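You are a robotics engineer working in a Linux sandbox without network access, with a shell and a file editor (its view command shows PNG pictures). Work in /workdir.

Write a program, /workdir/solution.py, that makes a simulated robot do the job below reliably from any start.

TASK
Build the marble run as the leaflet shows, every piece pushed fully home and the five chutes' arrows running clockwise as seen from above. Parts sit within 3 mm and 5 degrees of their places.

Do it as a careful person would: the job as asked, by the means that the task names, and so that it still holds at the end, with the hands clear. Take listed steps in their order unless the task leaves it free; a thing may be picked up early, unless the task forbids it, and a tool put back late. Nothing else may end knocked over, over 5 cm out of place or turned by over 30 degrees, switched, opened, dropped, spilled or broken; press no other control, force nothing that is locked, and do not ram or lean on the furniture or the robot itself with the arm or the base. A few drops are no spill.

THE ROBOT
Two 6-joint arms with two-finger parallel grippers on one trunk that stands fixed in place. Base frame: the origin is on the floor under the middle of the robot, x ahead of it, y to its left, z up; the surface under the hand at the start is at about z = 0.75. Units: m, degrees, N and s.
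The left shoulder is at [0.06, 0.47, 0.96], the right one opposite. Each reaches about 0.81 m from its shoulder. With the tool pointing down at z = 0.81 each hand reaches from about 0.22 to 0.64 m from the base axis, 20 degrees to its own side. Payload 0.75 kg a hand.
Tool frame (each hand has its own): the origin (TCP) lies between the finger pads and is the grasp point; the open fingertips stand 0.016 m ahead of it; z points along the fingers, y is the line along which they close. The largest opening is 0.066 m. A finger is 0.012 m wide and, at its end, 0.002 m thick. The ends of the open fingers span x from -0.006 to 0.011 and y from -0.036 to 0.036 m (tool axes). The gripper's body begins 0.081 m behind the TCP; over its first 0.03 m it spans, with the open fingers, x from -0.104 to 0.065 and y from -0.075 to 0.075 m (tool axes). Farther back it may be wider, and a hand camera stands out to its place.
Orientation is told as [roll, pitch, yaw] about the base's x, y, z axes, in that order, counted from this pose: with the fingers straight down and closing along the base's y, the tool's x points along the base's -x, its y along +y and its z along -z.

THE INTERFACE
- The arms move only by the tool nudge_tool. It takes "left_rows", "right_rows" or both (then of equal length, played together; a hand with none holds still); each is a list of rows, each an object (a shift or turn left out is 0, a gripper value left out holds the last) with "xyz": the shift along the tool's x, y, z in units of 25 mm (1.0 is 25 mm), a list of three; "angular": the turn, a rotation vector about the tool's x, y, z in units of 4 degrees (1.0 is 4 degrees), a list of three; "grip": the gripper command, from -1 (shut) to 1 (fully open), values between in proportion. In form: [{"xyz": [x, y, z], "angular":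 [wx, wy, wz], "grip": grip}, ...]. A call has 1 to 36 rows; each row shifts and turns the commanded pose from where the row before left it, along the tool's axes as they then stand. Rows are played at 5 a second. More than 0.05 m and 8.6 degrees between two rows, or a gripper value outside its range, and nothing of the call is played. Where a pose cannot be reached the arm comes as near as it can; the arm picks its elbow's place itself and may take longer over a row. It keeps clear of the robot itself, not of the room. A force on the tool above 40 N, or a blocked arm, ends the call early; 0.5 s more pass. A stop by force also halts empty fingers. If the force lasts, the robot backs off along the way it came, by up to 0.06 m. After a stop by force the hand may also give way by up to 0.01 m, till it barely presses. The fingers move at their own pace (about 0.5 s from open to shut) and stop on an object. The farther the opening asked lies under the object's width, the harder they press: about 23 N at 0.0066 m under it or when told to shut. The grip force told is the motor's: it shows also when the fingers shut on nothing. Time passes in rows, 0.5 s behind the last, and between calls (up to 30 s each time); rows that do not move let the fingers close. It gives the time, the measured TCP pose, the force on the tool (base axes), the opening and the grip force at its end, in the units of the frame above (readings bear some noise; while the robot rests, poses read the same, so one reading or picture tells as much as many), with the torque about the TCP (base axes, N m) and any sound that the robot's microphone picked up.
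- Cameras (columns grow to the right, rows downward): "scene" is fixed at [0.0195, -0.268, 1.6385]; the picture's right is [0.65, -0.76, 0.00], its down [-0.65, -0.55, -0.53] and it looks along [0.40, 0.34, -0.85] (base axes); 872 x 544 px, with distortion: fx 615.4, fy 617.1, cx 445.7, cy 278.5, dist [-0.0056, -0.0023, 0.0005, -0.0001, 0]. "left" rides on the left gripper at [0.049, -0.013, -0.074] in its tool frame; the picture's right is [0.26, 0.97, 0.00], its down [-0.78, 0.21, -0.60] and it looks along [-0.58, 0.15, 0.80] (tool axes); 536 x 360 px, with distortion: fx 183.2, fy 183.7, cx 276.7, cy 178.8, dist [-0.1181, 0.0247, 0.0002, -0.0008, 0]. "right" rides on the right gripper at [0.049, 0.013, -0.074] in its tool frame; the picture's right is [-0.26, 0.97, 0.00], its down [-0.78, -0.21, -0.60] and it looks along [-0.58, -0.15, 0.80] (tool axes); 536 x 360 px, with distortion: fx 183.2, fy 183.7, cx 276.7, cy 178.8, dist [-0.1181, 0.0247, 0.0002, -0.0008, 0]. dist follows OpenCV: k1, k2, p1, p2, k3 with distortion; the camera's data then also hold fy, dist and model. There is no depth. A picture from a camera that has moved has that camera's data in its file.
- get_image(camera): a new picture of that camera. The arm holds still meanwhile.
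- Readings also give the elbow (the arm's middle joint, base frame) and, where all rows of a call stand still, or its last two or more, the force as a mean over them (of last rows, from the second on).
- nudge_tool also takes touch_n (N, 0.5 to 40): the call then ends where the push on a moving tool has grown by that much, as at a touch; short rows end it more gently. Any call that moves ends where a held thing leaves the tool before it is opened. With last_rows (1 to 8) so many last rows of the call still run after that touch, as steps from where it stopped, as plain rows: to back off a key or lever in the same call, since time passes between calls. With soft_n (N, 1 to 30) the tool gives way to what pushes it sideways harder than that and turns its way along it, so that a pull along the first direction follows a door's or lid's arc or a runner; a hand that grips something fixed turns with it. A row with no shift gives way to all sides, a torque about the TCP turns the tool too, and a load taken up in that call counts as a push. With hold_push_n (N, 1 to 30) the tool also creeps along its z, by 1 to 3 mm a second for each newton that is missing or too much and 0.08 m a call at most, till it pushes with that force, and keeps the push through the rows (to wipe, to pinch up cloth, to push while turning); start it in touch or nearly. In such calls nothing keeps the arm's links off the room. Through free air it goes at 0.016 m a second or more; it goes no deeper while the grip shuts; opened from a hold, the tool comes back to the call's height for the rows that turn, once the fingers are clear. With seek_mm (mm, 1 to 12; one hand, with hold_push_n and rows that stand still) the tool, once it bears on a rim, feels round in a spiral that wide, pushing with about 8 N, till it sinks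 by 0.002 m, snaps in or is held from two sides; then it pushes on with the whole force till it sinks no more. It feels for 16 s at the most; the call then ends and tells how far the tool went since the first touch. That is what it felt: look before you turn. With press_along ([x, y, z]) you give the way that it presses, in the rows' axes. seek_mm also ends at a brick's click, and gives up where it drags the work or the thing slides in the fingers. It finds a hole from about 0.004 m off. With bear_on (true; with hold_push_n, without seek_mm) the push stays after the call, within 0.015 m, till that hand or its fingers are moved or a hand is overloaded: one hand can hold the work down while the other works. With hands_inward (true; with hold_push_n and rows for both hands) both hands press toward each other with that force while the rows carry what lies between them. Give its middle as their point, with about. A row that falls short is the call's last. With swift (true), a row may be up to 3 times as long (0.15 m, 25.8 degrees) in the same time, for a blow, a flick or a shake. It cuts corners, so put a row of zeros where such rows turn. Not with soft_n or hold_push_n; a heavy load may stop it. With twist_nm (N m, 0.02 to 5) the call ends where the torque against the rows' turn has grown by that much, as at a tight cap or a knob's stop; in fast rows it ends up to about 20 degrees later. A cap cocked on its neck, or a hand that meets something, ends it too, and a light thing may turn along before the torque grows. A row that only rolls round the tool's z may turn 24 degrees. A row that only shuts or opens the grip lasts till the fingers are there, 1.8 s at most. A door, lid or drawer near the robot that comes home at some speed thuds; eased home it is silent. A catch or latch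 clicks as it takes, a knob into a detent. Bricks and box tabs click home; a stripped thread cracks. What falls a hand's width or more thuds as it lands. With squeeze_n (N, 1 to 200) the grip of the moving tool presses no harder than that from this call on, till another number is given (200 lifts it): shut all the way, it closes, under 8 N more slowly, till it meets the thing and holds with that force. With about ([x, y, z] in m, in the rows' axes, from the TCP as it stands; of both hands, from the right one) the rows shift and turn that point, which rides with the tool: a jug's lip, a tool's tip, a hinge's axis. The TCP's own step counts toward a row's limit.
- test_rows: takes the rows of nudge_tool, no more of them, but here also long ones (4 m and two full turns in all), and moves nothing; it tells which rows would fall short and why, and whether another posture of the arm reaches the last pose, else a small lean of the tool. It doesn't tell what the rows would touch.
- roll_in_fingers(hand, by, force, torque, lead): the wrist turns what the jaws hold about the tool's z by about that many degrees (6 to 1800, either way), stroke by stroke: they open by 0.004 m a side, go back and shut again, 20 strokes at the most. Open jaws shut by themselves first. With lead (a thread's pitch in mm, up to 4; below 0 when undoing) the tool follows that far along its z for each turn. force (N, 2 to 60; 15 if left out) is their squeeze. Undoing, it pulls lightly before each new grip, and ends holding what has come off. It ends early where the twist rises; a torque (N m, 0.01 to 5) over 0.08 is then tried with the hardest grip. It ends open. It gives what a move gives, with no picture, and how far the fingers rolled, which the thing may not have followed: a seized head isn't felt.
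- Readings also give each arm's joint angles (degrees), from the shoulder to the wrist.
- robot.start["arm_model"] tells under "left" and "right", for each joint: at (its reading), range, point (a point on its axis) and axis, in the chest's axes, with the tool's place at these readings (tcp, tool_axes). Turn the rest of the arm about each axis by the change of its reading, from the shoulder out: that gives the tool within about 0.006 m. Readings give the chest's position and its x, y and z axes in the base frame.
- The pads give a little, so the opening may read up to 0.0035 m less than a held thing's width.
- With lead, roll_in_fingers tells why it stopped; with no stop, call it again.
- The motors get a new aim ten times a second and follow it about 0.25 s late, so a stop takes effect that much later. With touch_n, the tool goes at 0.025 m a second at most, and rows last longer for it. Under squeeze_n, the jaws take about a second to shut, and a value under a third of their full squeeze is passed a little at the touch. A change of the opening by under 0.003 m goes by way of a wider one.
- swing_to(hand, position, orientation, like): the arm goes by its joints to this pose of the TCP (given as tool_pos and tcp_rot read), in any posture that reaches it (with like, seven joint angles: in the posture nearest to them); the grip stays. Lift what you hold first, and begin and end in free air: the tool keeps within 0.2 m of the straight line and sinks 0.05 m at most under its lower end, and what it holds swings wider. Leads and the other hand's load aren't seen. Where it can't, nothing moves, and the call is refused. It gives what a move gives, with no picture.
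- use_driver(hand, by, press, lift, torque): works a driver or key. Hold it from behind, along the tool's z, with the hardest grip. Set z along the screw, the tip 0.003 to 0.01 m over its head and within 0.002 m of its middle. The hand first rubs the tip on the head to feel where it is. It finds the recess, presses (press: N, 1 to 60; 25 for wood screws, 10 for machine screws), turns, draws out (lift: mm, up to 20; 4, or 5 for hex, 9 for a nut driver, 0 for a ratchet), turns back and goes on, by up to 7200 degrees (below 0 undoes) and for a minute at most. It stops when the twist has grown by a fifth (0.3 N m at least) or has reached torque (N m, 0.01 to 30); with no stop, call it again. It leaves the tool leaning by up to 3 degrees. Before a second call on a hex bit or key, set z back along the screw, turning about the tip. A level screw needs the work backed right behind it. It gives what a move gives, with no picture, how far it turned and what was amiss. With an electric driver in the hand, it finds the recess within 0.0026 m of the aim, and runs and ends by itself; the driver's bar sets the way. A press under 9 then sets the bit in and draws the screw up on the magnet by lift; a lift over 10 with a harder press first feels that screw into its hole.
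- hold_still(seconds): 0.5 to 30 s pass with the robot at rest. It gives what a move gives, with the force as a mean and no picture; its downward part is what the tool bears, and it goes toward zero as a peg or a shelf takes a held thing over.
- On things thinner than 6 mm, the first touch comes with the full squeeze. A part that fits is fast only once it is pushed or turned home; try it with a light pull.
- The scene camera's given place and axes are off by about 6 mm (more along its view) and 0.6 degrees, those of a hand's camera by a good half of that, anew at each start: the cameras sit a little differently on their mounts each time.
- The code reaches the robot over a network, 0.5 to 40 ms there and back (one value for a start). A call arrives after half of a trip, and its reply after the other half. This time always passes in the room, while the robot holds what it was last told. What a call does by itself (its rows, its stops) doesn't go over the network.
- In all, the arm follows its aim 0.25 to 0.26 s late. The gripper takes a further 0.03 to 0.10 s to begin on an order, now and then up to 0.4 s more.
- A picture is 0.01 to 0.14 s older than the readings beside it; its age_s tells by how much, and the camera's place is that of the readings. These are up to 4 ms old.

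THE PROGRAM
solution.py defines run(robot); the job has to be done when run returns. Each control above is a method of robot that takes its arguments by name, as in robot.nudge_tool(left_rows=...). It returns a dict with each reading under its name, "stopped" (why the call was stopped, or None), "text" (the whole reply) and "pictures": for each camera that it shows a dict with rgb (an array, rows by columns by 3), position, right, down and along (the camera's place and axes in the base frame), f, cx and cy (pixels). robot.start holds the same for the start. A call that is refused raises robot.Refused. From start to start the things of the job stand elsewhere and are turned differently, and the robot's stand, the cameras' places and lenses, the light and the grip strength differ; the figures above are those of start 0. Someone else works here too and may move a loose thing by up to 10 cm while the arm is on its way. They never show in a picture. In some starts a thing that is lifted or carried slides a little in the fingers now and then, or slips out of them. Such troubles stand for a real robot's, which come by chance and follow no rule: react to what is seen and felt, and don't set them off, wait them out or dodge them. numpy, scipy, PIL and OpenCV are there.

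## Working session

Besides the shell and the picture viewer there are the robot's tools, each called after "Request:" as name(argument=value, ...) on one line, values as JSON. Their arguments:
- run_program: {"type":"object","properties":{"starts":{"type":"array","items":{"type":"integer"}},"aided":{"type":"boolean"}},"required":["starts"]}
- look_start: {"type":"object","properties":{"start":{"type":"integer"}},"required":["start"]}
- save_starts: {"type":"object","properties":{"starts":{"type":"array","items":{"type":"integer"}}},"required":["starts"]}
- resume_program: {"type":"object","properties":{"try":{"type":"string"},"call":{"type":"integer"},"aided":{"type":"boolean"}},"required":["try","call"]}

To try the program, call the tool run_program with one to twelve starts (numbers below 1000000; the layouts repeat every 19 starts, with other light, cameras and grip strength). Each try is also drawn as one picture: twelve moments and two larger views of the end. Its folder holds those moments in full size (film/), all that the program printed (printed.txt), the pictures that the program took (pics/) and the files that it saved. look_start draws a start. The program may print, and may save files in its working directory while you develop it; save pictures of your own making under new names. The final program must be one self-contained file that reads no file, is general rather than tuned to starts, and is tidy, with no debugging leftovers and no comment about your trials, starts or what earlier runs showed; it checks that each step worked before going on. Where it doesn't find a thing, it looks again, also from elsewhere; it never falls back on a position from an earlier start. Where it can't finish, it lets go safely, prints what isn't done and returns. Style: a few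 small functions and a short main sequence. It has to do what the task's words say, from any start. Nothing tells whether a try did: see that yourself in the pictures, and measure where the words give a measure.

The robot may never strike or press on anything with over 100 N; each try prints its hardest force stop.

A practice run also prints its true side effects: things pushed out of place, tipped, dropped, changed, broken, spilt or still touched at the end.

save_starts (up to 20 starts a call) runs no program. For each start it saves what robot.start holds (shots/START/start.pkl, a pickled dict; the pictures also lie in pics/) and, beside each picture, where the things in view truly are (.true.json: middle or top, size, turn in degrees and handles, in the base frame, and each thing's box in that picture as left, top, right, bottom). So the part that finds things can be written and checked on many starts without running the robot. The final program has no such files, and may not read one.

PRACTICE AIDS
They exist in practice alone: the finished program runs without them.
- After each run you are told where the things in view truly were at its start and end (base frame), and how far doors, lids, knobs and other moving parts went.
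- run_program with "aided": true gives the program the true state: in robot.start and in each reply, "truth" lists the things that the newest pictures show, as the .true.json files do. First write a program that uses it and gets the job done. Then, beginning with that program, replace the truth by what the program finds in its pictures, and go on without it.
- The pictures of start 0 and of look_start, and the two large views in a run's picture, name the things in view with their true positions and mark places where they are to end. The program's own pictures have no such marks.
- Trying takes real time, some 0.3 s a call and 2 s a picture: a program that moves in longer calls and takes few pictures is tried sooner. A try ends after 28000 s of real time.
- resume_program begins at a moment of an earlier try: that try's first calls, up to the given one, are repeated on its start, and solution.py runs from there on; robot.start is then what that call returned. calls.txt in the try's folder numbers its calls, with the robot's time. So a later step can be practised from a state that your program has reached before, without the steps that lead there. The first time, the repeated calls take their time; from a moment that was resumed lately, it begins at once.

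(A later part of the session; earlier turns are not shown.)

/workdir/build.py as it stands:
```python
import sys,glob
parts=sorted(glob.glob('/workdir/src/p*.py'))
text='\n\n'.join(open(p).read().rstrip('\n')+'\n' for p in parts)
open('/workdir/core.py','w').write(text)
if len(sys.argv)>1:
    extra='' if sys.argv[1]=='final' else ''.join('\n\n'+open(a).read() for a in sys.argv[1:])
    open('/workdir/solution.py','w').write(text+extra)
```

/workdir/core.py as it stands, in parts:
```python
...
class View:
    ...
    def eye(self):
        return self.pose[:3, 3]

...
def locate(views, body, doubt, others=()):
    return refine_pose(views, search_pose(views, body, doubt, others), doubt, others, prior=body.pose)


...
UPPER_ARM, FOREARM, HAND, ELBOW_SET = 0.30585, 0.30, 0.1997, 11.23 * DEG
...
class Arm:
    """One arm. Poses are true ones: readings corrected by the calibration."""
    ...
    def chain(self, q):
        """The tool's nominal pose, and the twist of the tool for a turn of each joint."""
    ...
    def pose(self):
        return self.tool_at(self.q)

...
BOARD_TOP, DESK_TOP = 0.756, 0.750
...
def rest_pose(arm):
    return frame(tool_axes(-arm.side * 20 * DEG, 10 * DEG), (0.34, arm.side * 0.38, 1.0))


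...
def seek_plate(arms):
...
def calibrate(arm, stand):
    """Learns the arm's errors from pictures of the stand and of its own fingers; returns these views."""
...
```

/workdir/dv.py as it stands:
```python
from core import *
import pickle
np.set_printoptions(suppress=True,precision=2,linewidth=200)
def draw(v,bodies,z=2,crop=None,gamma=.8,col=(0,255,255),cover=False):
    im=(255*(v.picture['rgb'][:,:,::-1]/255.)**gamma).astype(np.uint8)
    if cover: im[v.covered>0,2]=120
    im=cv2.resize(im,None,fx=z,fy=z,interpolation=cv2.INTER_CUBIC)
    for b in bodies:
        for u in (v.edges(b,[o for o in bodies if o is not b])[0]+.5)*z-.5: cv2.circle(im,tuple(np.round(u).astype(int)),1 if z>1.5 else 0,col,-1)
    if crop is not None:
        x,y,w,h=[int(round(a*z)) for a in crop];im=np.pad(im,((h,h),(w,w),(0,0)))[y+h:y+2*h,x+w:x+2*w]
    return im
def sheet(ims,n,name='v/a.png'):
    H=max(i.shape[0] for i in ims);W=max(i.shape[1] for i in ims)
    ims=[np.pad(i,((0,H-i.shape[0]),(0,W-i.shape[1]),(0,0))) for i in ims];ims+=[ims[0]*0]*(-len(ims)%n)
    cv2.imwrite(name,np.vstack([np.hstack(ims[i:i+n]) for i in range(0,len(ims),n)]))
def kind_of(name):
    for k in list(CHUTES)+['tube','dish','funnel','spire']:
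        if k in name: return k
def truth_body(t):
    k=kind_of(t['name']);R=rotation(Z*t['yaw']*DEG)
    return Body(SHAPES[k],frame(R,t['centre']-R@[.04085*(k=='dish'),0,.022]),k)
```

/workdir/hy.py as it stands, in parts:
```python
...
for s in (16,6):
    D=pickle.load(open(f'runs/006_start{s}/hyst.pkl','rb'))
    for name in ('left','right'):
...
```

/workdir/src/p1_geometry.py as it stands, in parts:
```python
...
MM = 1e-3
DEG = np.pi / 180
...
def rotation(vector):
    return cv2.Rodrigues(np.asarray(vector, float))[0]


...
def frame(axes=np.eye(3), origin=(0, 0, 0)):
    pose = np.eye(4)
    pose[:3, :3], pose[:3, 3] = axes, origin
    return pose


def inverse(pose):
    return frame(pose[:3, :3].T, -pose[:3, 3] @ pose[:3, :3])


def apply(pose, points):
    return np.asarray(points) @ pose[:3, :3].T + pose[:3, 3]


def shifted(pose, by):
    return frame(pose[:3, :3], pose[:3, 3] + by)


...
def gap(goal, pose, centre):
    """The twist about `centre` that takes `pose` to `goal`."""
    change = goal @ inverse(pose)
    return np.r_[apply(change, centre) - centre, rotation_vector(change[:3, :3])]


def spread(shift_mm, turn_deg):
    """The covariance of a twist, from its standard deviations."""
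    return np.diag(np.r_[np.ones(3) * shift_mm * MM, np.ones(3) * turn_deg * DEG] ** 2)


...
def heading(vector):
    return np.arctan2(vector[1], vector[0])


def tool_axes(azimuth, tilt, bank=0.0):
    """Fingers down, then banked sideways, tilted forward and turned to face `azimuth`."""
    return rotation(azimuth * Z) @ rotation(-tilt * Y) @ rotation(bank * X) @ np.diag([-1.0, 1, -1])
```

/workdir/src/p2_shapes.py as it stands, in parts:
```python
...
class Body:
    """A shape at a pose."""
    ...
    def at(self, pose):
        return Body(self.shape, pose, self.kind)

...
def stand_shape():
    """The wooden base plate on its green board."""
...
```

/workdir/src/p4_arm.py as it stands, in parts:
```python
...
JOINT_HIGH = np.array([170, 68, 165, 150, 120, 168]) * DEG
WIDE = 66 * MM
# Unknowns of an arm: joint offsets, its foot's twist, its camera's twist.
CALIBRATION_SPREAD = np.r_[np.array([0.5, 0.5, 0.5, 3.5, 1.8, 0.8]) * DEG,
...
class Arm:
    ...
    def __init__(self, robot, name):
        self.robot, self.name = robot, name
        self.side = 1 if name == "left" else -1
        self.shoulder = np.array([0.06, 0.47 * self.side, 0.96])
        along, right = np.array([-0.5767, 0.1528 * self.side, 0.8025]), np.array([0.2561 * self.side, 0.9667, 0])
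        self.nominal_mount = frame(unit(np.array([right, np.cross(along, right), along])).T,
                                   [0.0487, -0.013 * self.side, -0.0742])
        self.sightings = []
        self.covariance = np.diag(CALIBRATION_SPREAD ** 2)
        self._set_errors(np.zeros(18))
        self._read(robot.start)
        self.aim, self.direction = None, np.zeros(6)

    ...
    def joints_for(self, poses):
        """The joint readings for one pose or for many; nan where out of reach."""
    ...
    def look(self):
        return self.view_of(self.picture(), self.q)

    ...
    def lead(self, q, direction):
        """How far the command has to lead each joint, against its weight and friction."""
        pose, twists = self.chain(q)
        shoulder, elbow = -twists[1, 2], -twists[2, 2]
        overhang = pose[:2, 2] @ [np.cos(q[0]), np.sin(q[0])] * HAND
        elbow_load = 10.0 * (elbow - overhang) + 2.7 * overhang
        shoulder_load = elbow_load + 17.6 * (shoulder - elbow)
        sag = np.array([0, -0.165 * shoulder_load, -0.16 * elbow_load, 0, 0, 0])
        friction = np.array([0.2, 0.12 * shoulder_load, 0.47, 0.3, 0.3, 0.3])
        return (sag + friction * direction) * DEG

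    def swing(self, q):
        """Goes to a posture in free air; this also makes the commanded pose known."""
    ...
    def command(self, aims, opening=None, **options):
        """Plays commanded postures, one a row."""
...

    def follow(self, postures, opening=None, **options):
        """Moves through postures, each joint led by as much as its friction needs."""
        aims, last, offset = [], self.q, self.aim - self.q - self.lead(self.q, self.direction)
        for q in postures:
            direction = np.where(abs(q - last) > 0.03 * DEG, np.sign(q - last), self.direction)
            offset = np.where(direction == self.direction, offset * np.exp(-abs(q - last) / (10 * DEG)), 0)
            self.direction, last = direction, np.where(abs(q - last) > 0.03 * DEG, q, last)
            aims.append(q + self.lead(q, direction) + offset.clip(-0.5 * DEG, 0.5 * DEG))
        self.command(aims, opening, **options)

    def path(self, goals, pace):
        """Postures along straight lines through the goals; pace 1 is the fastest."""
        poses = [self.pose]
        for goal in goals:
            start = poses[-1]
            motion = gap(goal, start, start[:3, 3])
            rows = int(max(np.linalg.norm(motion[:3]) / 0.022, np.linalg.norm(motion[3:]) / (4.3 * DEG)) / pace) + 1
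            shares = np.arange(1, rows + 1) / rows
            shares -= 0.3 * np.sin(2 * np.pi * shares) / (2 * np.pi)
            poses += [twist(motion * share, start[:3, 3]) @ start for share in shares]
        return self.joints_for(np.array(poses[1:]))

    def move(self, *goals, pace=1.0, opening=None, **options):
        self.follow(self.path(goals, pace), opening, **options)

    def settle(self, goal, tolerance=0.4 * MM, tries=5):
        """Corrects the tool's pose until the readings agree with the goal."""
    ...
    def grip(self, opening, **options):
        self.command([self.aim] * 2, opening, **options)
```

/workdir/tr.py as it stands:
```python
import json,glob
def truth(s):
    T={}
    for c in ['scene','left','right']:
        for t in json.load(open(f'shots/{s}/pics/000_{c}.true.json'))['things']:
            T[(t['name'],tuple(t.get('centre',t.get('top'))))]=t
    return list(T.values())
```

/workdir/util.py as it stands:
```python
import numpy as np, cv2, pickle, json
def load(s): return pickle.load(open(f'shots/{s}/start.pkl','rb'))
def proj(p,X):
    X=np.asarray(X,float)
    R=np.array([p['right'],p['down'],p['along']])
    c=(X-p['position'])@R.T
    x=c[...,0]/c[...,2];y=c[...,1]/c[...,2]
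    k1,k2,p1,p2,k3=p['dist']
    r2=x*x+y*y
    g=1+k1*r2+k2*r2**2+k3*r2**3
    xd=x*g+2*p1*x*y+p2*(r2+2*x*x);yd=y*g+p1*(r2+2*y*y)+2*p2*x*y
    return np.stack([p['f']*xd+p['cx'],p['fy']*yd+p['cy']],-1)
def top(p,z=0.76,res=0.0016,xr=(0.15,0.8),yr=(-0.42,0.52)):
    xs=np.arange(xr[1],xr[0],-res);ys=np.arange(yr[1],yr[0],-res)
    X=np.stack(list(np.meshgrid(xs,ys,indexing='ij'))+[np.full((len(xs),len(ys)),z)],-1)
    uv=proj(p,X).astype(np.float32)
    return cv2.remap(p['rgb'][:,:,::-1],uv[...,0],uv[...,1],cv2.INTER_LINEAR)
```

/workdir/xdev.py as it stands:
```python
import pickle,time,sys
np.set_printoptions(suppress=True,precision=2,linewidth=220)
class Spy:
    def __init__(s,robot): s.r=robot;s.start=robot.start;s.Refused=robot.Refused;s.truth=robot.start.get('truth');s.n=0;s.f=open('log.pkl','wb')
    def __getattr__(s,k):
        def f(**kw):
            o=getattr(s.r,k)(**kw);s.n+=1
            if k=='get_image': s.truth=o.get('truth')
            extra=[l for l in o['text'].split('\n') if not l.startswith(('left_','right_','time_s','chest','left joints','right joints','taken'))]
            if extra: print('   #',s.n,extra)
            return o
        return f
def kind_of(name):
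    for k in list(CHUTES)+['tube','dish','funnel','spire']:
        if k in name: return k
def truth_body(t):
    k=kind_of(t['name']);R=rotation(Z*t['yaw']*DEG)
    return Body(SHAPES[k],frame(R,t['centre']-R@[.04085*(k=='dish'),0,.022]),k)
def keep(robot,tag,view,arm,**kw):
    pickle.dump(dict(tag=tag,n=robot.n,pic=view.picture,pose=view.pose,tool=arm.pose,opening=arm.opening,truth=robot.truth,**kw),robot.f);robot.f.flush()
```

View /workdir/v/a.png

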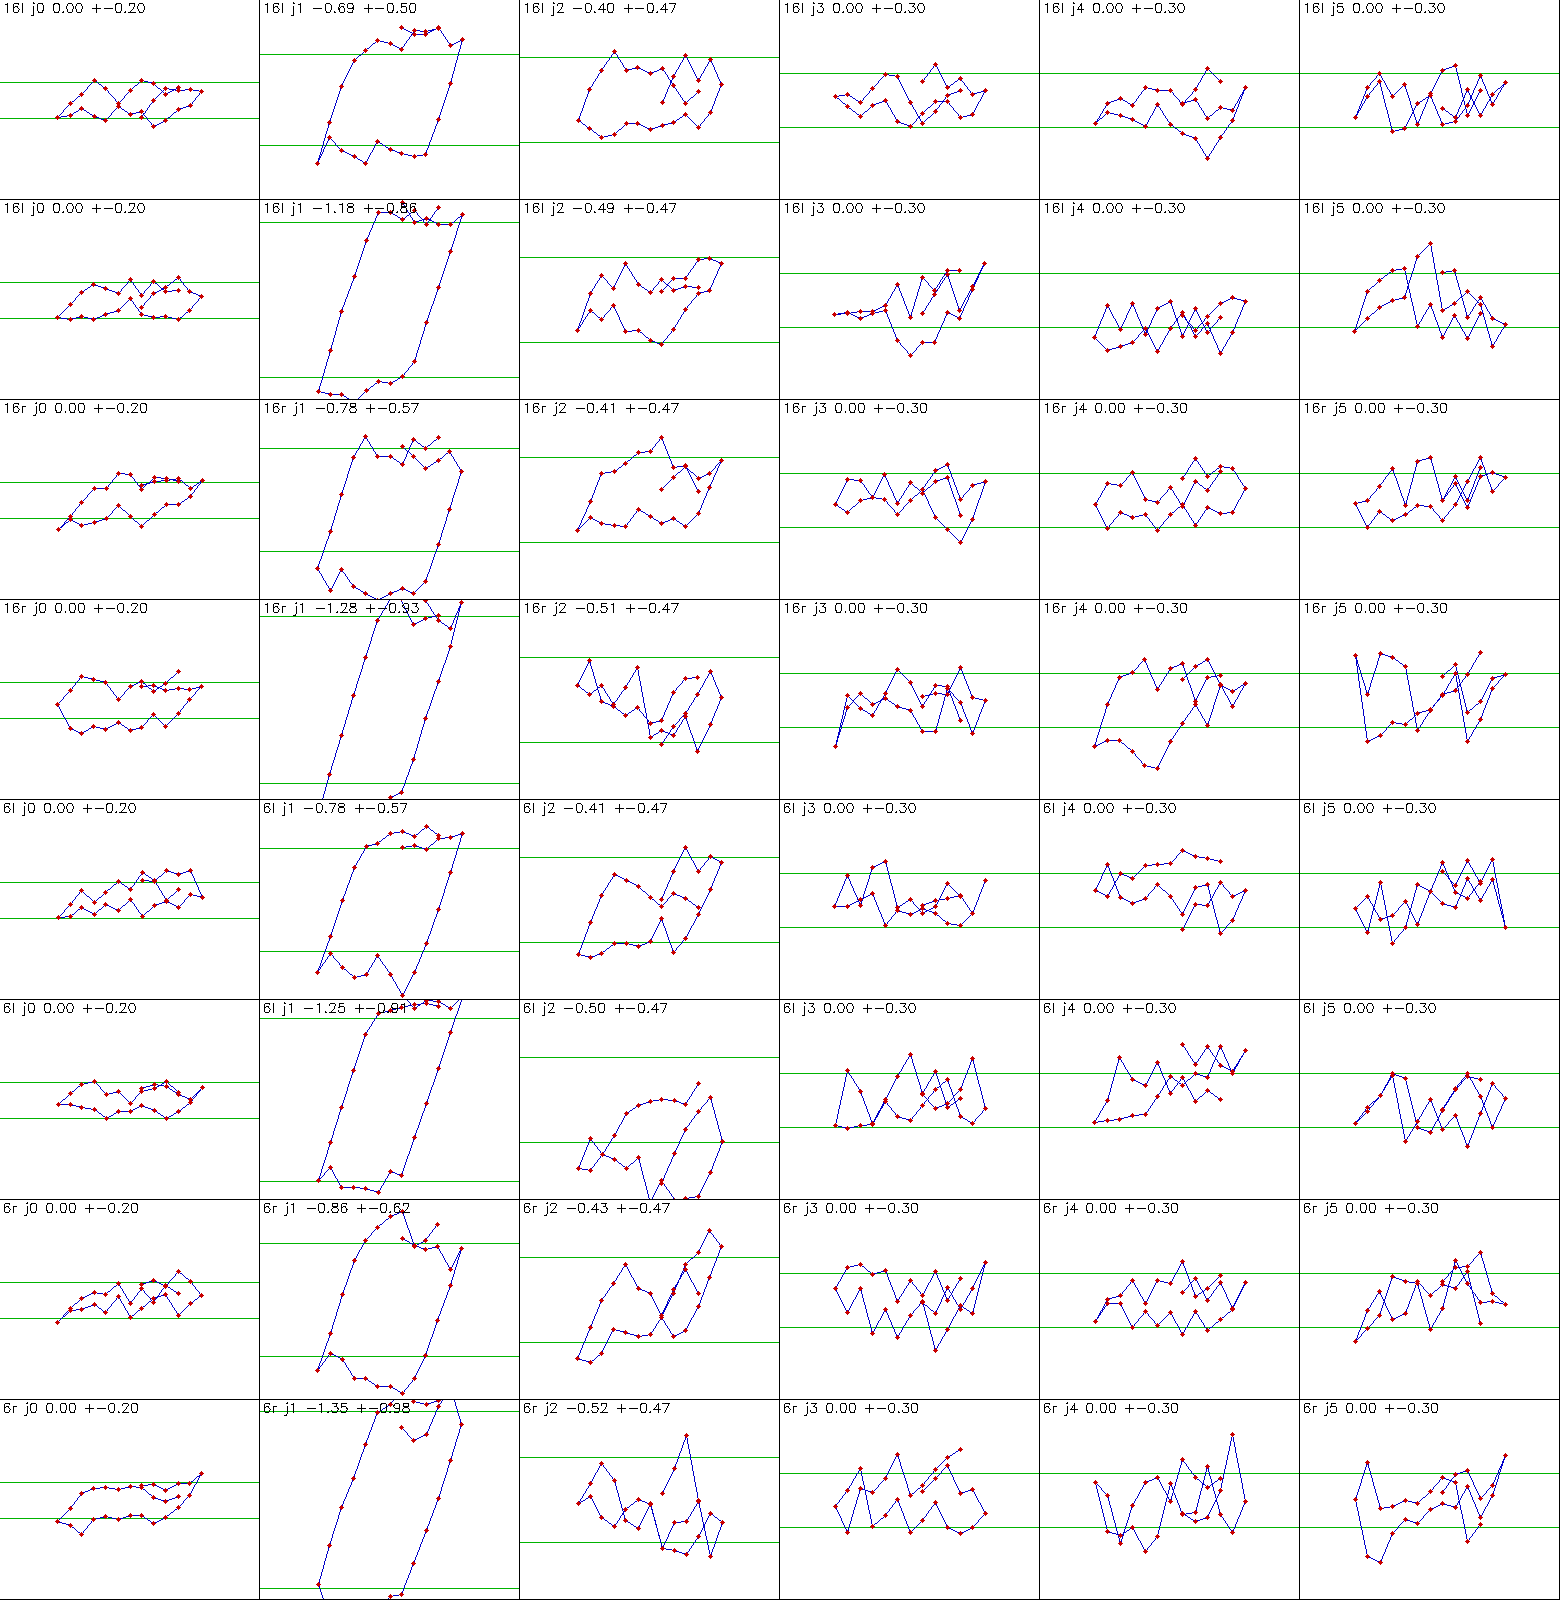

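```bash
cd /workdir; cat > hy2.py <<'E'
from dv import *
from util import load
class R: start=load(16)
for s in (16,):
    D=pickle.load(open(f'runs/006_start{s}/hyst.pkl','rb'))
    for name in ('left',):
      a=Arm(R,name)
      for spot in list(dict.fromkeys(d[1] for d in D))[:2]:
        Rr=[d for d in D if d[0]==name and d[1]==spot]
        print(Rr[0][4]/DEG)
        for d in Rr:
            A=a.chain(d[3])[0];B=a.chain(d[4])[0]
            print(d[2],gap(A,B,B[:3,3])/np.repeat([MM,DEG],3),(d[3]-d[4])/DEG,d[5])
E
python hy2.py; sed -n 30,34p runs/006_start16/calls.txt | cut -c1-600
```

```text
[-33.24   6.99 119.27   6.64  46.18 -14.99]
1 [ 1.99 -2.2   1.35 -0.07 -0.39 -0.23] [-0.2   0.12 -0.43  0.21 -0.04 -0.1 ] [-1.7  1.6  1.9]
2 [ 1.24  0.33  0.44  0.19 -0.24 -0.04] [-0.    0.04 -0.13  0.39  0.01 -0.2 ] [-0.8  0.3  2.1]
3 [ 0.65  0.93 -0.59  0.06 -0.11 -0.08] [ 0.13  0.04  0.09  0.14 -0.21  0.11] [0.3 0.2 0.2]
4 [ 1.78  0.31  0.14  0.05 -0.23  0.11] [ 0.1   0.12 -0.18  0.24 -0.09 -0.17] [ 1.1 -1.1  2.4]
5 [ 0.61  0.62  0.34 -0.04 -0.15  0.01] [ 0.12 -0.09  0.05  0.06 -0.12  0.06] [0.5 0.4 0.9]
6 [ 1.39  0.14  1.11  0.04 -0.13 -0.15] [ 0.09 -0.02 -0.23  0.11  0.14  0.19] [-0.3  0.5  1.2]
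5 [ 4.01 -3.58  5.44 -0.82 -0.99  0.08] [-0.06 -0.51 -0.54 -0.16 -0.22 -0.05] [-0.2  1.  -0.8]
4 [ 5.79 -5.28  8.64 -1.22 -1.58 -0.3 ] [-0.11 -0.9  -0.7  -0.2  -0.42  0.27] [-0.3  0.8 -1.7]
3 [ 6.03 -5.88 10.71 -1.43 -2.06 -0.22] [-0.23 -1.29 -0.56 -0.02 -0.65 -0.06] [ 0.2 -0.9 -2.7]
2 [ 5.62 -6.05 11.37 -1.38 -1.98 -0.08] [-0.29 -1.32 -0.65 -0.02 -0.43 -0.24] [ 0.8 -0.7 -2.9]
1 [ 5.76 -5.31 11.36 -1.44 -1.86  0.2 ] [-0.12 -1.28 -0.68 -0.15 -0.37 -0.27] [ 0.3  0.6 -2.4]
0 [ 5.25 -5.65 11.4  -1.44 -1.72 -0.06] [-0.16 -1.24 -0.73 -0.3  -0.27  0.05] [ 0.9 -0.2 -2.6]
-1 [ 4.41 -4.19 10.55 -1.2  -1.43  0.1 ] [-0.07 -1.14 -0.66 -0.24 -0.05 -0.04] [ 1.1 -1.  -2. ]
-2 [ 5.1  -5.28 12.47 -1.38 -1.92  0.07] [-0.22 -1.39 -0.66 -0.01 -0.29 -0.32] [ 0.3 -0.7 -3.4]
-3 [ 5.36 -5.29 12.64 -1.41 -1.87  0.18] [-0.18 -1.31 -0.78 -0.06 -0.21 -0.35] [ 0.8 -0.1 -1.8]
-4 [ 5.34 -4.95 12.47 -1.34 -1.77 -0.21] [-0.09 -1.24 -0.82 -0.18 -0.17  0.2 ] [ 2.  -0.7 -1.9]
-5 [ 4.34 -4.57 11.17 -1.15 -1.59 -0.18] [-0.17 -1.1  -0.71 -0.07 -0.14  0.04] [ 2.  -1.3 -1.7]
-6 [ 4.43 -4.6  12.94 -1.32 -1.88 -0.05] [-0.2  -1.4  -0.63  0.04 -0.26 -0.19] [ 1.5 -0.3 -3.1]
-5 [ 2.35 -1.78  7.87 -0.65 -1.09 -0.21] [-0.04 -0.94 -0.29  0.06 -0.04  0.14] [ 1.9 -0.6 -1.9]
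-4 [ 1.03 -0.24  3.97 -0.29 -0.5  -0.21] [ 0.07 -0.54 -0.07 -0.02  0.01  0.29] [ 2.1 -0.8  0.4]
-3 [ 0.63  1.64  1.05 -0.   -0.21  0.1 ] [ 0.21 -0.25  0.14  0.13 -0.06  0.03] [ 0.5 -0.3  0.9]
-2 [ 1.    1.21  1.25  0.19 -0.21 -0.19] [ 0.13 -0.14 -0.07  0.28  0.13  0.17] [-0.9 -0.5  1.2]
-1 [ 0.22  0.41  0.35  0.16 -0.08  0.1 ] [-0.03 -0.03 -0.03  0.26  0.1  -0.27] [0.1 0.  1.2]
0 [ 0.65  0.35  0.82 -0.03 -0.04  0.06] [ 0.11 -0.06 -0.1  -0.03  0.1   0.07] [-0.6  0.3  0.9]
1 [ 0.89  0.29  1.04 -0.25 -0.07  0.05] [ 0.22 -0.13 -0.05 -0.26 -0.05  0.33] [-0.1  0.6  1. ]
2 [ 1.24  0.24  0.44 -0.03  0.03 -0.1 ] [ 0.18  0.09 -0.23 -0.13  0.12  0.38] [-0.5 -0.4  1.7]
3 [ 1.65 -0.38  1.41  0.02 -0.05  0.23] [ 0.06  0.08 -0.44  0.05  0.35 -0.17] [-0.9  0.7  1.7]
4 [ 1.59  0.43  0.64  0.11 -0.04 -0.01] [ 0.14  0.11 -0.3   0.11  0.21  0.11] [ 1.1 -0.7  1.9]
[-42.71  38.55  74.66   5.19  34.07  -3.44]
1 [ 1.03 -2.69  3.99 -0.42 -0.49 -0.29] [-0.09 -0.1  -0.39 -0.15 -0.17  0.3 ] [ 0.3 -0.8  2.3]
2 [ 2.61 -1.25  5.72 -0.44 -0.8  -0.26] [ 0.08 -0.32 -0.24  0.07 -0.34  0.33] [-2.3  2.6  1. ]
3 [ 3.03 -0.08  4.91 -0.37 -0.62  0.18] [ 0.14 -0.27 -0.25  0.28 -0.18 -0.2 ] [ 0.3 -1.   2.5]
4 [ 2.27  1.15  3.97 -0.35 -0.25  0.26] [ 0.25 -0.34 -0.04 -0.11 -0.04  0.03] [-0.7  0.9  0.7]
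5 [ 1.44  0.52  3.78 -0.21 -0.28  0.22] [ 0.1  -0.34 -0.02  0.15  0.03 -0.21] [ 1.3 -0.5  1.7]
6 [ 1.56  0.24  3.05 -0.06 -0.41  0.1 ] [ 0.04 -0.23 -0.08  0.4  -0.02 -0.27] [-0.2 -0.2  0.9]
5 [ 2.56 -3.89  9.88 -1.07 -0.94  0.24] [-0.12 -0.64 -0.39  0.12 -0.36 -0.52] [-3.   3.2  0.4]
4 [ 2.56 -6.26 14.76 -1.56 -1.37 -0.15] [-0.22 -1.04 -0.42 -0.2  -0.6  -0.05] [-2.3  3.9 -0.7]
3 [ 3.34 -6.19 19.62 -1.61 -1.63 -0.23] [-0.19 -1.43 -0.6  -0.13 -0.27  0.1 ] [ 0.8 -0.9 -1.3]
2 [ 4.42 -8.25 25.92 -2.43 -1.96  0.01] [-0.19 -1.86 -0.82 -0.47 -0.41 -0.04] [ 0.4 -0.9 -2.3]
1 [ 4.75 -7.98 28.48 -2.5  -1.99  0.12] [-0.16 -2.03 -0.98 -0.47 -0.14 -0.11] [ 1.1 -1.5 -2.6]
0 [ 5.79 -6.95 29.49 -2.44 -2.27 -0.3 ] [ 0.01 -2.11 -0.94 -0.61 -0.31  0.63] [ 0.7 -1.  -2.7]
-1 [ 4.97 -7.67 29.27 -2.49 -2.42 -0.38] [-0.11 -2.09 -0.83 -0.45 -0.58  0.48] [ 1.  -1.3 -2.8]
-2 [ 4.47 -6.93 30.19 -2.36 -2.37 -0.16] [-0.16 -2.19 -0.84 -0.12 -0.32  0.03] [ 1.8 -1.7 -2.4]
-3 [ 3.09 -6.72 30.17 -2.41 -2.32 -0.19] [-0.22 -2.33 -0.54 -0.15 -0.47 -0.01] [ 0.8 -1.1 -2.8]
-4 [ 3.57 -6.77 30.41 -2.55 -2.33 -0.07] [-0.18 -2.23 -0.7  -0.21 -0.51 -0.08] [ 1.3 -2.3 -2.7]
-5 [ 2.86 -6.56 30.08 -2.54 -2.28 -0.04] [-0.22 -2.23 -0.61 -0.14 -0.56 -0.21] [ 2.6 -1.7 -2.6]
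-6 [ 3.18 -6.49 31.   -2.66 -2.22  0.12] [-0.19 -2.19 -0.82 -0.16 -0.41 -0.36] [ 0.9 -0.8 -3.1]
-5 [ 2.05 -3.16 22.28 -1.59 -1.54 -0.08] [-0.05 -1.74 -0.41 -0.15 -0.06  0.09] [ 3.1 -3.3 -2.3]
-4 [ 2.75 -1.77 16.61 -1.27 -1.34 -0.07] [ 0.08 -1.31 -0.22 -0.12 -0.33  0.21] [ 2.1 -2.8  0.6]
-3 [ 3.1  -0.75 12.67 -0.84 -1.   -0.05] [ 0.17 -0.92 -0.36 -0.13 -0.04  0.33] [ 1.4 -2.4 -0.1]
-2 [ 2.37 -0.52  7.09 -0.57 -0.8  -0.16] [ 0.13 -0.52 -0.09 -0.06 -0.38  0.35] [-1.8  1.5  1. ]
-1 [ 2.26 -0.57  4.68 -0.45 -0.45  0.25] [ 0.08 -0.21 -0.31  0.17 -0.1  -0.3 ] [ 1.1 -0.9  3.2]
0 [ 3.08 -0.04  5.   -0.58 -0.32  0.33] [ 0.23 -0.2  -0.41 -0.19 -0.02 -0.05] [-0.8  1.6  2. ]
1 [ 2.81 -1.27  5.69 -0.67 -0.71  0.27] [ 0.05 -0.29 -0.26  0.25 -0.4  -0.42] [-2.3  1.5  1.7]
2 [ 3.43  0.03  4.81 -0.46 -0.49  0.3 ] [ 0.2  -0.19 -0.39  0.1  -0.09 -0.18] [ 0.4 -1.6  1.6]
3 [ 3.53 -1.17  6.51 -0.66 -0.82  0.29] [ 0.09 -0.34 -0.33  0.33 -0.36 -0.43] [-3.   3.3  1.3]
4 [ 3.09 -0.58  4.27 -0.31 -0.66  0.07] [ 0.1  -0.15 -0.35  0.33 -0.19 -0.15] [ 0.1 -0.2  2.2]
30 42.8 s nudge_tool
31 43.5 s nudge_tool
32 44.3 s nudge_tool
33 45.0 s nudge_tool
34 45.7 s nudge_tool
```

```bash
cd /workdir; cat > hy3.py <<'E'
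from dv import *
from util import load
class R: start=load(16)
rows=[]
for s in (16,15,6):
    D=pickle.load(open(f'runs/006_start{s}/hyst.pkl','rb'))
    for name in ('left','right'):
      a=Arm(R,name)
      for spot in list(dict.fromkeys(d[1] for d in D)):
        Rr=[d for d in D if d[0]==name and d[1]==spot]
        e=np.array([(d[3]-d[4])/DEG for d in Rr]);up=np.r_[e[2:6],e[-4:]].mean(0);dn=e[12:18].mean(0)
        q=Rr[0][4];pose,tw=a.chain(q);sh,el=-tw[1,2],-tw[2,2];ov=pose[:2,2]@[np.cos(q[0]),np.sin(q[0])]*HAND
        EL=10*(el-ov)+2.7*ov;SL=EL+17.6*(sh-el)
        print(s,name[0],(q/DEG).round(),'load %.1f %.1f %.2f'%(SL,EL,ov),'mid',(up+dn)/2,'half',(up-dn)/2)
E
python hy3.py; python - <<'E'
import pickle
f=open('/workdir/runs/006_start16/log.pkl','rb');d=pickle.load(f)
for t in d['truth'][:16]: print(t)
E
```

```text
16 l [-33.   7. 119.   7.  46. -15.] load 4.2 2.5 0.03 mid [-0.01 -0.62 -0.44 -0.02 -0.07 -0.  ] half [0.14 0.65 0.27 0.06 0.12 0.11]
16 l [-43.  39.  75.   5.  34.  -3.] load 7.2 3.0 0.11 mid [-0.03 -1.24 -0.47  0.01 -0.32 -0.13] half [ 0.15  0.97  0.25  0.21  0.16 -0.1 ]
16 l [-45.  31.  60.   4.  72.  -4.] load 6.8 3.2 0.06 mid [-0.03 -1.2  -0.5  -0.01 -0.12 -0.11] half [0.13 0.84 0.26 0.17 0.18 0.11]
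16 r [ 41.  13. 111.  -7.  49.  23.] load 4.8 2.6 0.03 mid [-0.01 -1.01 -0.35  0.04  0.    0.01] half [0.21 0.72 0.3  0.1  0.2  0.16]
16 r [47. 47. 59. -7. 42.  9.] load 7.8 3.2 0.11 mid [-0.05 -1.45 -0.4  -0.02 -0.19 -0.  ] half [ 0.21  1.13 -0.03  0.08  0.39  0.17]
16 r [49. 45. 36. -5. 83.  8.] load 7.6 3.1 0.06 mid [-0.01 -1.28 -0.45 -0.03 -0.12  0.07] half [ 0.19  0.97 -0.01  0.08  0.24  0.12]
15 l [-46.  16. 107.   8.  48. -31.] load 5.1 2.6 0.03 mid [ 0.06 -1.1  -0.28  0.07  0.01  0.02] half [0.08 0.7  0.33 0.13 0.22 0.02]
15 l [-51.  55.  45.  10.  47. -15.] load 8.2 3.3 0.11 mid [ 0.05 -1.72 -0.26 -0.03 -0.14  0.2 ] half [ 0.14  1.15 -0.06  0.05  0.28  0.19]
15 l [-53.  44.  37.   6.  80. -13.] load 7.6 3.1 0.07 mid [ 0.04 -1.58 -0.25 -0.02 -0.12  0.13] half [0.15 0.84 0.01 0.12 0.09 0.12]
15 r [ 25.   3. 125.   2.  42.   8.] load 3.8 2.4 0.03 mid [ 0.12 -0.7  -0.5  -0.05  0.03  0.22] half [0.13 0.62 0.27 0.09 0.22 0.07]
15 r [37. 32. 86.  6. 27. -3.] load 6.6 2.9 0.11 mid [ 0.04 -1.15 -0.62 -0.02 -0.05  0.09] half [ 0.17  0.78  0.46 -0.    0.11  0.19]
15 r [39. 23. 73.  3. 65.  1.] load 6.2 3.2 0.07 mid [ 0.06 -1.02 -0.89 -0.08  0.15  0.21] half [0.12 0.91 0.13 0.15 0.17 0.08]
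6 l [-28.  12. 112.  -1.  46. -11.] load 4.7 2.6 0.03 mid [ 0.04 -0.8  -0.58 -0.03  0.19  0.03] half [0.16 0.73 0.39 0.05 0.08 0.16]
6 l [-38.  44.  65.  -5.  36.   2.] load 7.6 3.1 0.11 mid [ 0.   -1.18 -0.9  -0.06  0.05 -0.03] half [0.11 1.   0.3  0.16 0.22 0.09]
6 l [-39.  38.  47.  -3.  75.  -2.] load 7.3 3.2 0.07 mid [ 0.09 -0.96 -1.09 -0.07  0.25  0.04] half [0.15 0.87 0.22 0.1  0.09 0.2 ]
6 r [ 36.  17. 105.  -2.  47.  20.] load 5.2 2.7 0.04 mid [ 0.01 -0.93 -0.51  0.01 -0.01  0.05] half [0.12 0.72 0.42 0.14 0.16 0.11]
6 r [43. 55. 45. -0. 45.  6.] load 8.2 3.3 0.12 mid [-0.07 -1.43 -0.65  0.12 -0.05 -0.14] half [ 0.19  1.14 -0.03  0.13  0.26  0.22]
6 r [45. 43. 36.  1. 79.  7.] load 7.5 3.2 0.07 mid [-0.   -1.4  -0.5   0.09 -0.09  0.11] half [ 0.14  1.03 -0.17  0.21  0.25  0.2 ]
{'name': 'finish dish', 'centre': [0.383, 0.032, 0.778], 'size': [0.114, 0.054, 0.044], 'yaw': 101.0, 'tilt': 0, 'foot_top_z': [0.756, 0.8]}
{'name': 'blue chute', 'centre': [0.58, 0.285, 0.778], 'size': [0.132, 0.032, 0.044], 'yaw': -88.0, 'tilt': 0, 'foot_top_z': [0.756, 0.8]}
{'name': 'red chute', 'centre': [0.321, -0.202, 0.775], 'size': [0.132, 0.032, 0.044], 'yaw': -71.0, 'tilt': 4, 'foot_top_z': [0.749, 0.801]}
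{'name': 'yellow chute', 'centre': [0.45, 0.285, 0.778], 'size': [0.132, 0.032, 0.044], 'yaw': 88.0, 'tilt': 0, 'foot_top_z': [0.756, 0.8]}
{'name': 'purple chute', 'centre': [0.515, 0.29, 0.778], 'size': [0.132, 0.032, 0.044], 'yaw': -92.0, 'tilt': 0, 'foot_top_z': [0.756, 0.8]}
{'name': 'orange chute', 'centre': [0.388, 0.3, 0.778], 'size': [0.132, 0.032, 0.044], 'yaw': 100.0, 'tilt': 0, 'foot_top_z': [0.756, 0.8]}
{'name': 'column tube', 'centre': [0.549, -0.101, 0.778], 'size': [0.032, 0.032, 0.044], 'yaw': 103.0, 'tilt': 0, 'foot_top_z': [0.756, 0.8]}
{'name': 'column tube', 'centre': [0.58, -0.163, 0.778], 'size': [0.032, 0.032, 0.044], 'yaw': -90.0, 'tilt': 0, 'foot_top_z': [0.756, 0.8]}
{'name': 'column tube', 'centre': [0.58, -0.226, 0.778], 'size': [0.032, 0.032, 0.044], 'yaw': -90.0, 'tilt': 0, 'foot_top_z': [0.756, 0.8]}
{'name': 'column tube', 'centre': [0.317, 0.144, 0.772], 'size': [0.032, 0.032, 0.044], 'yaw': -43.0, 'tilt': 0, 'foot_top_z': [0.75, 0.794]}
{'name': 'column tube', 'centre': [0.503, -0.15, 0.778], 'size': [0.032, 0.032, 0.044], 'yaw': -1.0, 'tilt': 0, 'foot_top_z': [0.756, 0.8]}
{'name': 'column tube', 'centre': [0.514, -0.226, 0.778], 'size': [0.032, 0.032, 0.044], 'yaw': -90.0, 'tilt': 0, 'foot_top_z': [0.756, 0.8]}
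{'name': 'column tube', 'centre': [0.416, -0.234, 0.778], 'size': [0.032, 0.032, 0.044], 'yaw': -101.0, 'tilt': 0, 'foot_top_z': [0.756, 0.8]}
{'name': 'column tube', 'centre': [0.448, -0.163, 0.778], 'size': [0.032, 0.032, 0.044], 'yaw': -90.0, 'tilt': 0, 'foot_top_z': [0.756, 0.8]}
{'name': 'column tube', 'centre': [0.654, 0.142, 0.772], 'size': [0.032, 0.032, 0.044], 'yaw': 66.0, 'tilt': 0, 'foot_top_z': [0.75, 0.794]}
{'name': 'column tube', 'centre': [0.299, -0.002, 0.772], 'size': [0.032, 0.032, 0.044], 'yaw': 177.0, 'tilt': 0, 'foot_top_z': [0.75, 0.794]}
```

```bash
cd /workdir; python - <<'E'
p='src/p4_arm.py';s=open(p).read()
s=s.replace('''        sag = np.array([0, -0.165 * shoulder_load, -0.16 * elbow_load, 0, 0, 0])
        friction = np.array([0.2, 0.12 * shoulder_load, 0.47, 0.3, 0.3, 0.3])
        return (sag + friction * direction) * DEG''','''        sag = np.array([0, -0.178 * shoulder_load, -0.17 * elbow_load, 0, -overhang, 0])
        friction = np.array([0.13, 0.15 + 0.107 * shoulder_load, 0.28, 0.08, 0.15, 0.1])
        return (sag + friction * direction) * DEG + np.where(direction > 0, *self.trim)''')
s=s.replace("self.aim, self.direction = None, np.zeros(6)","self.aim, self.direction, self.trim = None, np.ones(6), np.zeros((2, 6))")
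a=s.index("    def follow(");b=s.index("    def path(")
s=s[:a]+'''    def aims_for(self, postures, force=(0, 0, 0)):
        """Commands that move through the postures while the tool pushes with the force."""
        aims, last = [], self.q
        for q in postures:
            moves = abs(q - last) > 0.04 * DEG
            self.direction, last = np.where(moves, np.sign(q - last), self.direction), np.where(moves, q, last)
            aims.append(q + self.lead(q, self.direction) + self.chain(q)[1][:, :3] @ force / STIFFNESS)
        return aims

'''+s[b:]
s=s.replace('''        self.follow(self.path(goals, pace), opening, **options)
''','''        postures = self.path(goals, pace)
        self.command(self.aims_for(postures), opening, **options)
        self.trim += 0.5 * np.array([self.direction > 0, self.direction < 0]) * (postures[-1] - self.q)
        self.trim = self.trim.clip(-0.6 * DEG, 0.6 * DEG)
''')
s=s.replace("WIDE = 66 * MM\n","STIFFNESS = np.array([90, 280, 270, 30, 130, 30])\nWIDE = 66 * MM\n")
open(p,'w').write(s)
E
cat >> xdev.py <<'E'
def setup(robot,which=(0,1)):
    base=[t for t in robot.start['truth'] if t['name']=='marble run base']
    robot=Spy(robot);arms=[Arm(robot,h) for h in ('left','right')]
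    for a in arms: a.swing(a.joints_for(rest_pose(a)))
    plate=seek_plate(arms);stand=Body(stand_shape(),plate)
    for i in which: vs=calibrate(arms[i],stand)
    return robot,arms,stand
def G(a,b,c=None): return gap(a,b,b[:3,3] if c is None else c)/np.repeat([MM,DEG],3)
E
sed -i "s/if k=='get_image': s.truth=o.get('truth')/if k=='get_image':\n                s.truth=o.get('truth')\n                for t in s.truth or (): s.seen[t['name']]=t/; s/s.n=0;/s.n=0;s.seen={};/" xdev.py
cat > x2.py <<'E'
def run(robot):
    robot,arms,stand=setup(robot,(1,));a=arms[1];plate=stand.pose
    b=robot.seen['marble run base'];W=plate@inverse(frame(rotation(b['yaw']*DEG*Z*0),[*b['centre'][:2],BOARD_TOP]));print(b)
    things=[truth_body(t) for t in robot.start['truth'] if kind_of(t['name']) and t['tilt']<8]
    things=[t.at(W@t.pose) for t in things]
    tubes=sorted([t for t in things if t.kind=='tube'],key=lambda t:np.linalg.norm(t.centre-[.42,-.3,.78]))
    P=inverse(plate);built=[stand]
    for n,(tube,(hx,hy,lev),off) in enumerate(zip(tubes,[(-.05,-.05,0),(-.05,-.05,1),(-.05,-.05,2),(-.05,-.05,3)],[0,0,2,3.5])):
        others=[t for t in things if t is not tube]+[stand];things.remove(tube)
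        def grasp(t,tilt=28):
            R=tool_axes(heading(t.centre-a.shoulder),tilt*DEG);return frame(R,t.pose[:3,3]+.031*Z-R@[.003,0,.005])
        g=grasp(tube);a.move(shifted(g,.12*Z),shifted(g,-.04*g[:3,2]),opening=.052)
        v=a.look();keep(robot,'hover',v,a);D=np.diag(np.array([3*MM,3*MM,1*MM,.5*DEG,.5*DEG,1e-5])**2)
        f=locate([v],tube,D,others);print('TUBE',n,G(f.body.pose,tube.pose),f.share,f.count);tube=f.body
        g=grasp(tube);a.move(g,pace=.4);a.settle(g,1*MM,3);print('at grasp',G(a.pose,g))
        a.grip(0);print('closed',a.opening,a.reply['right_grasp_force'],G(a.pose,g));held=inverse(a.pose)@tube.pose;held[1,3]=0
        a.move(shifted(g,(.1+lev*.037)*Z),pace=.7)
        seat=plate@frame(np.eye(3),(hx,hy,.009+lev*.037));seat[:3,:3]=rotation((heading(seat[:3,3]-a.shoulder)-heading(tube.centre-a.shoulder))*Z)@tube.pose[:3,:3]
        if lev: seat[:3,3]=built[-1].pose[:3,3]+.037*built[-1].axis
        a.move(shifted(seat@inverse(held),.08*Z),shifted(seat@inverse(held),.025*Z))
        def inhand(tag):
            v=a.look();keep(robot,tag,v,a,plate=plate,held=held)
            f=locate([v],tube.at(a.pose@held),np.diag(np.array([1.5*MM,1.5*MM,1.5*MM,3*DEG,3*DEG,1e-5])**2),built)
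            t=min([t for t in robot.truth if 'tube' in t['name']],key=lambda t:np.linalg.norm(apply(W,t['centre'])-f.body.centre))
            print('  inhand',tag,G(inverse(a.pose)@f.body.pose,held,np.array([.003,0,.005])),round(f.share,2),round(f.count),'vis',apply(P,f.body.centre)/MM,'true',apply(P@W,t['centre'])/MM,t['tilt'],robot.seen['marble run base']['centre'])
            return inverse(a.pose)@f.body.pose,v
        held,v=inhand('above')
        f=locate([v],built[-1],spread(1.5,.1),[tube.at(a.pose@held)]);print('  socket',G(f.body.pose,built[-1].pose,seat[:3,3]),f.share,f.count)
        seat=f.body.pose@inverse(built[-1].pose)@seat
        home=seat@inverse(held);aim=shifted(home,off*MM*Y)
        def show(tag): print('   ',tag,G(a.pose@held,seat),a.force,a.opening,a.reply['right_grasp_force'])
        a.move(shifted(aim,.012*Z),pace=.3);show('12');a.settle(shifted(aim,.010*Z),.7*MM,3);show('10')
        try:
            for z in (8,6,4,2,0): a.command(a.aims_for([a.joints_for(shifted(aim,z*MM*Z))]*3));show(z)
            inhand('down')
            q=a.joints_for(aim)
            for F in (3,6,10,15,20,25): a.command([q+a.lead(q,a.direction)-a.chain(q)[1][:,2]*F/STIFFNESS]*3);show('F%d'%F)
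            held,v=inhand('pushed')
            q=a.q
            for F in (0,-6,-12,-18,0,15,0) if n==1 else (0,): a.command([q+a.lead(q,0*q)-a.chain(q)[1][:,2]*F/STIFFNESS]*3);show('F%d'%F)
        except Stopped as e: print('STOP',e);return
        a.grip(.052);held,v=inhand('open');built.append(tube.at(a.pose@held))
        a.move(shifted(a.pose,-.04*a.pose[:3,2]),pace=.4);keep(robot,'after',a.look(),a,plate=plate);a.move(shifted(a.pose,.05*Z))
E
python build.py xdev.py x2.py
```

```text
(no output)
```

Request:
run_program(starts=[16,15], aided=true)

```text
start 16: the program crashed; ended at 38 s after 26 calls; force stops 0; side effects: none; picture: runs/007_start16/film.png
truly, at the start (base frame, m): finish dish middle [0.383, 0.032, 0.778], turned 101.0 degrees; blue chute middle [0.58, 0.285, 0.778], turned -88.0 degrees; red chute middle [0.321, -0.202, 0.775], turned -71.0 degrees; yellow chute middle [0.45, 0.285, 0.778], turned 88.0 degrees; purple chute middle [0.515, 0.29, 0.778], turned -92.0 degrees; orange chute middle [0.388, 0.3, 0.778], turned 100.0 degrees; column tube middle [0.549, -0.101, 0.778], turned 103.0 degrees; column tube middle [0.58, -0.163, 0.778], turned -90.0 degrees; column tube middle [0.58, -0.226, 0.778], turned -90.0 degrees; column tube middle [0.317, 0.144, 0.772], turned -43.0 degrees; column tube middle [0.503, -0.15, 0.778], turned -1.0 degrees; column tube middle [0.514, -0.226, 0.778], turned -90.0 degrees; column tube middle [0.416, -0.234, 0.778], turned -101.0 degrees; column tube middle [0.448, -0.163, 0.778], turned -90.0 degrees; column tube middle [0.654, 0.142, 0.772], turned 66.0 degrees; column tube middle [0.299, -0.002, 0.772], turned 177.0 degrees
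truly, at the end (base frame, m): finish dish middle [0.383, 0.032, 0.778], turned 101.0 degrees; blue chute middle [0.58, 0.285, 0.778], turned -88.0 degrees; red chute middle [0.321, -0.202, 0.775], turned -71.0 degrees; yellow chute middle [0.45, 0.285, 0.778], turned 88.0 degrees; purple chute middle [0.515, 0.29, 0.778], turned -92.0 degrees; orange chute middle [0.388, 0.3, 0.778], turned 100.0 degrees; column tube middle [0.549, -0.101, 0.778], turned 103.0 degrees; column tube middle [0.58, -0.163, 0.778], turned -90.0 degrees; column tube middle [0.58, -0.226, 0.778], turned -90.0 degrees; column tube middle [0.317, 0.144, 0.772], turned -43.0 degrees; column tube middle [0.503, -0.15, 0.778], turned -1.0 degrees; column tube middle [0.514, -0.226, 0.778], turned -90.0 degrees; column tube middle [0.416, -0.234, 0.778], turned -101.0 degrees; column tube middle [0.448, -0.163, 0.778], turned -90.0 degrees; column tube middle [0.654, 0.142, 0.772], turned 66.0 degrees; column tube middle [0.299, -0.002, 0.772], turned 177.0 degrees
Traceback (most recent call last):
  File "solution.py", line 782, in run
    b=robot.seen['marble run base'];W=plate@inverse(frame(rotation(b['yaw']*DEG*Z*0),[*b['centre'][:2],BOARD_TOP]));print(b)
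      ~~~~~~~~~~^^^^^^^^^^^^^^^^^^^
KeyError: 'marble run base'

start 15: the program crashed; ended at 38 s after 26 calls; force stops 0; side effects: none; picture: runs/007_start15/film.png
truly, at the start (base frame, m): finish dish middle [0.387, -0.071, 0.778], turned -87.0 degrees; blue chute middle [0.58, 0.185, 0.778], turned -88.0 degrees; red chute middle [0.358, -0.36, 0.778], turned -85.0 degrees; yellow chute middle [0.45, 0.185, 0.778], turned 88.0 degrees; purple chute middle [0.515, 0.19, 0.778], turned -92.0 degrees; orange chute middle [0.35, 0.254, 0.775], turned -63.0 degrees; column tube middle [0.58, -0.2, 0.778], turned -90.0 degrees; column tube middle [0.58, -0.263, 0.778], turned -90.0 degrees; column tube middle [0.58, -0.326, 0.778], turned -90.0 degrees; column tube middle [0.514, -0.2, 0.778], turned -90.0 degrees; column tube middle [0.514, -0.263, 0.778], turned -90.0 degrees; column tube middle [0.295, -0.229, 0.772], turned -142.0 degrees; column tube middle [0.31, -0.014, 0.772], turned 62.0 degrees; column tube middle [0.51, -0.326, 0.778], turned -20.0 degrees; column tube middle [0.604, 0.067, 0.778], turned 163.0 degrees; column tube middle [0.454, -0.197, 0.778], turned 33.0 degrees
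truly, at the end (base frame, m): finish dish middle [0.387, -0.071, 0.778], turned -87.0 degrees; blue chute middle [0.58, 0.185, 0.778], turned -88.0 degrees; red chute middle [0.358, -0.36, 0.778], turned -85.0 degrees; yellow chute middle [0.45, 0.185, 0.778], turned 88.0 degrees; purple chute middle [0.515, 0.19, 0.778], turned -92.0 degrees; orange chute middle [0.35, 0.254, 0.775], turned -63.0 degrees; column tube middle [0.58, -0.2, 0.778], turned -90.0 degrees; column tube middle [0.58, -0.263, 0.778], turned -90.0 degrees; column tube middle [0.58, -0.326, 0.778], turned -90.0 degrees; column tube middle [0.514, -0.2, 0.778], turned -90.0 degrees; column tube middle [0.514, -0.263, 0.778], turned -90.0 degrees; column tube middle [0.295, -0.229, 0.772], turned -142.0 degrees; column tube middle [0.31, -0.014, 0.772], turned 62.0 degrees; column tube middle [0.51, -0.326, 0.778], turned -20.0 degrees; column tube middle [0.604, 0.067, 0.778], turned 163.0 degrees; column tube middle [0.454, -0.197, 0.778], turned 33.0 degrees
Traceback (most recent call last):
  File "solution.py", line 782, in run
    b=robot.seen['marble run base'];W=plate@inverse(frame(rotation(b['yaw']*DEG*Z*0),[*b['centre'][:2],BOARD_TOP]));print(b)
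      ~~~~~~~~~~^^^^^^^^^^^^^^^^^^^
KeyError: 'marble run base'
```

```bash
cd /workdir; cat runs/007_start16/printed.txt | cut -c1-200
```

```text
Traceback (most recent call last):
  File "solution.py", line 782, in run
    b=robot.seen['marble run base'];W=plate@inverse(frame(rotation(b['yaw']*DEG*Z*0),[*b['centre'][:2],BOARD_TOP]));print(b)
      ~~~~~~~~~~^^^^^^^^^^^^^^^^^^^
KeyError: 'marble run base'
```

```bash
cd /workdir; python - <<'E'
from tr import truth
import pickle
T={}
for s in range(19):
    al={}
    for k in (s,s+19):
        for t in truth(k):
            if 'centre' in t: al.setdefault((t['name'],tuple(round(c*50) for c in t['centre'])),t)
    ts=truth(s);d=[t for t in ts if 'dish' in t['name']][0]
    c=None
    for t in al.values():
        if t['name']=='marble run base': c=t['centre'][:2]
    alt=[(t['name'][:12],t['centre'][:2]) for t in al.values() if 'leaflet' in t['name'] or 'board' in t['name']]
    n=sum(any(k in t['name'] for k in ('chute','tube','dish','funnel','spire')) for t in ts)
    print(s,c,alt,n,d['centre'],[t for t in truth(s+19) if 'dish' in t['name']][0]['centre'])
E
```

```text
0 None [] 16 [0.387, 0.129, 0.778] [0.387, 0.129, 0.778]
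1 None [] 16 [0.412, -0.071, 0.778] [0.412, -0.071, 0.778]
2 None [] 16 [0.316, -0.013, 0.774] [0.316, -0.013, 0.774]
3 None [] 16 [0.359, -0.054, 0.778] [0.359, -0.054, 0.778]
4 None [] 16 [0.3, -0.047, 0.776] [0.3, -0.047, 0.776]
5 None [] 16 [0.387, 0.029, 0.778] [0.387, 0.029, 0.778]
6 None [] 16 [0.391, 0.012, 0.776] [0.391, 0.012, 0.776]
7 None [] 16 [0.387, -0.021, 0.778] [0.387, -0.021, 0.778]
8 None [] 16 [0.387, -0.021, 0.778] [0.387, -0.021, 0.778]
9 None [] 16 [0.361, 0.081, 0.778] [0.361, 0.081, 0.778]
10 None [] 16 [0.349, 0.091, 0.778] [0.349, 0.091, 0.778]
11 None [] 16 [0.284, 0.011, 0.776] [0.284, 0.011, 0.776]
12 None [] 16 [0.313, 0.292, 0.772] [0.313, 0.292, 0.772]
13 None [] 16 [0.341, -0.036, 0.778] [0.341, -0.036, 0.778]
14 None [] 16 [0.296, 0.059, 0.778] [0.296, 0.059, 0.778]
15 None [] 16 [0.387, -0.071, 0.778] [0.387, -0.071, 0.778]
16 None [] 16 [0.383, 0.032, 0.778] [0.383, 0.032, 0.778]
17 None [] 16 [0.361, -0.014, 0.778] [0.361, -0.014, 0.778]
18 None [] 16 [0.353, -0.036, 0.776] [0.353, -0.036, 0.776]
```

```bash
cd /workdir; cat >> xdev.py <<'E'
def truth_frame(a,plate):
    p=apply(inverse(a.foot),plate[:3,3]);r=np.round((p-[.52,.03,.756])/.025)*.025+[.52,.03,.756];print('true plate',r*1e3,(p-r)*1e3)
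    return plate@inverse(frame(np.eye(3),r))
E
sed -i "s/^    b=robot.seen\['marble run base'\];W=.*/    W=truth_frame(a,plate)/; s/,robot.seen\['marble run base'\]\['centre'\])/,robot.seen.get('marble run base',{}).get('centre'))/" x2.py; python build.py xdev.py x2.py
```

```text
(no output)
```

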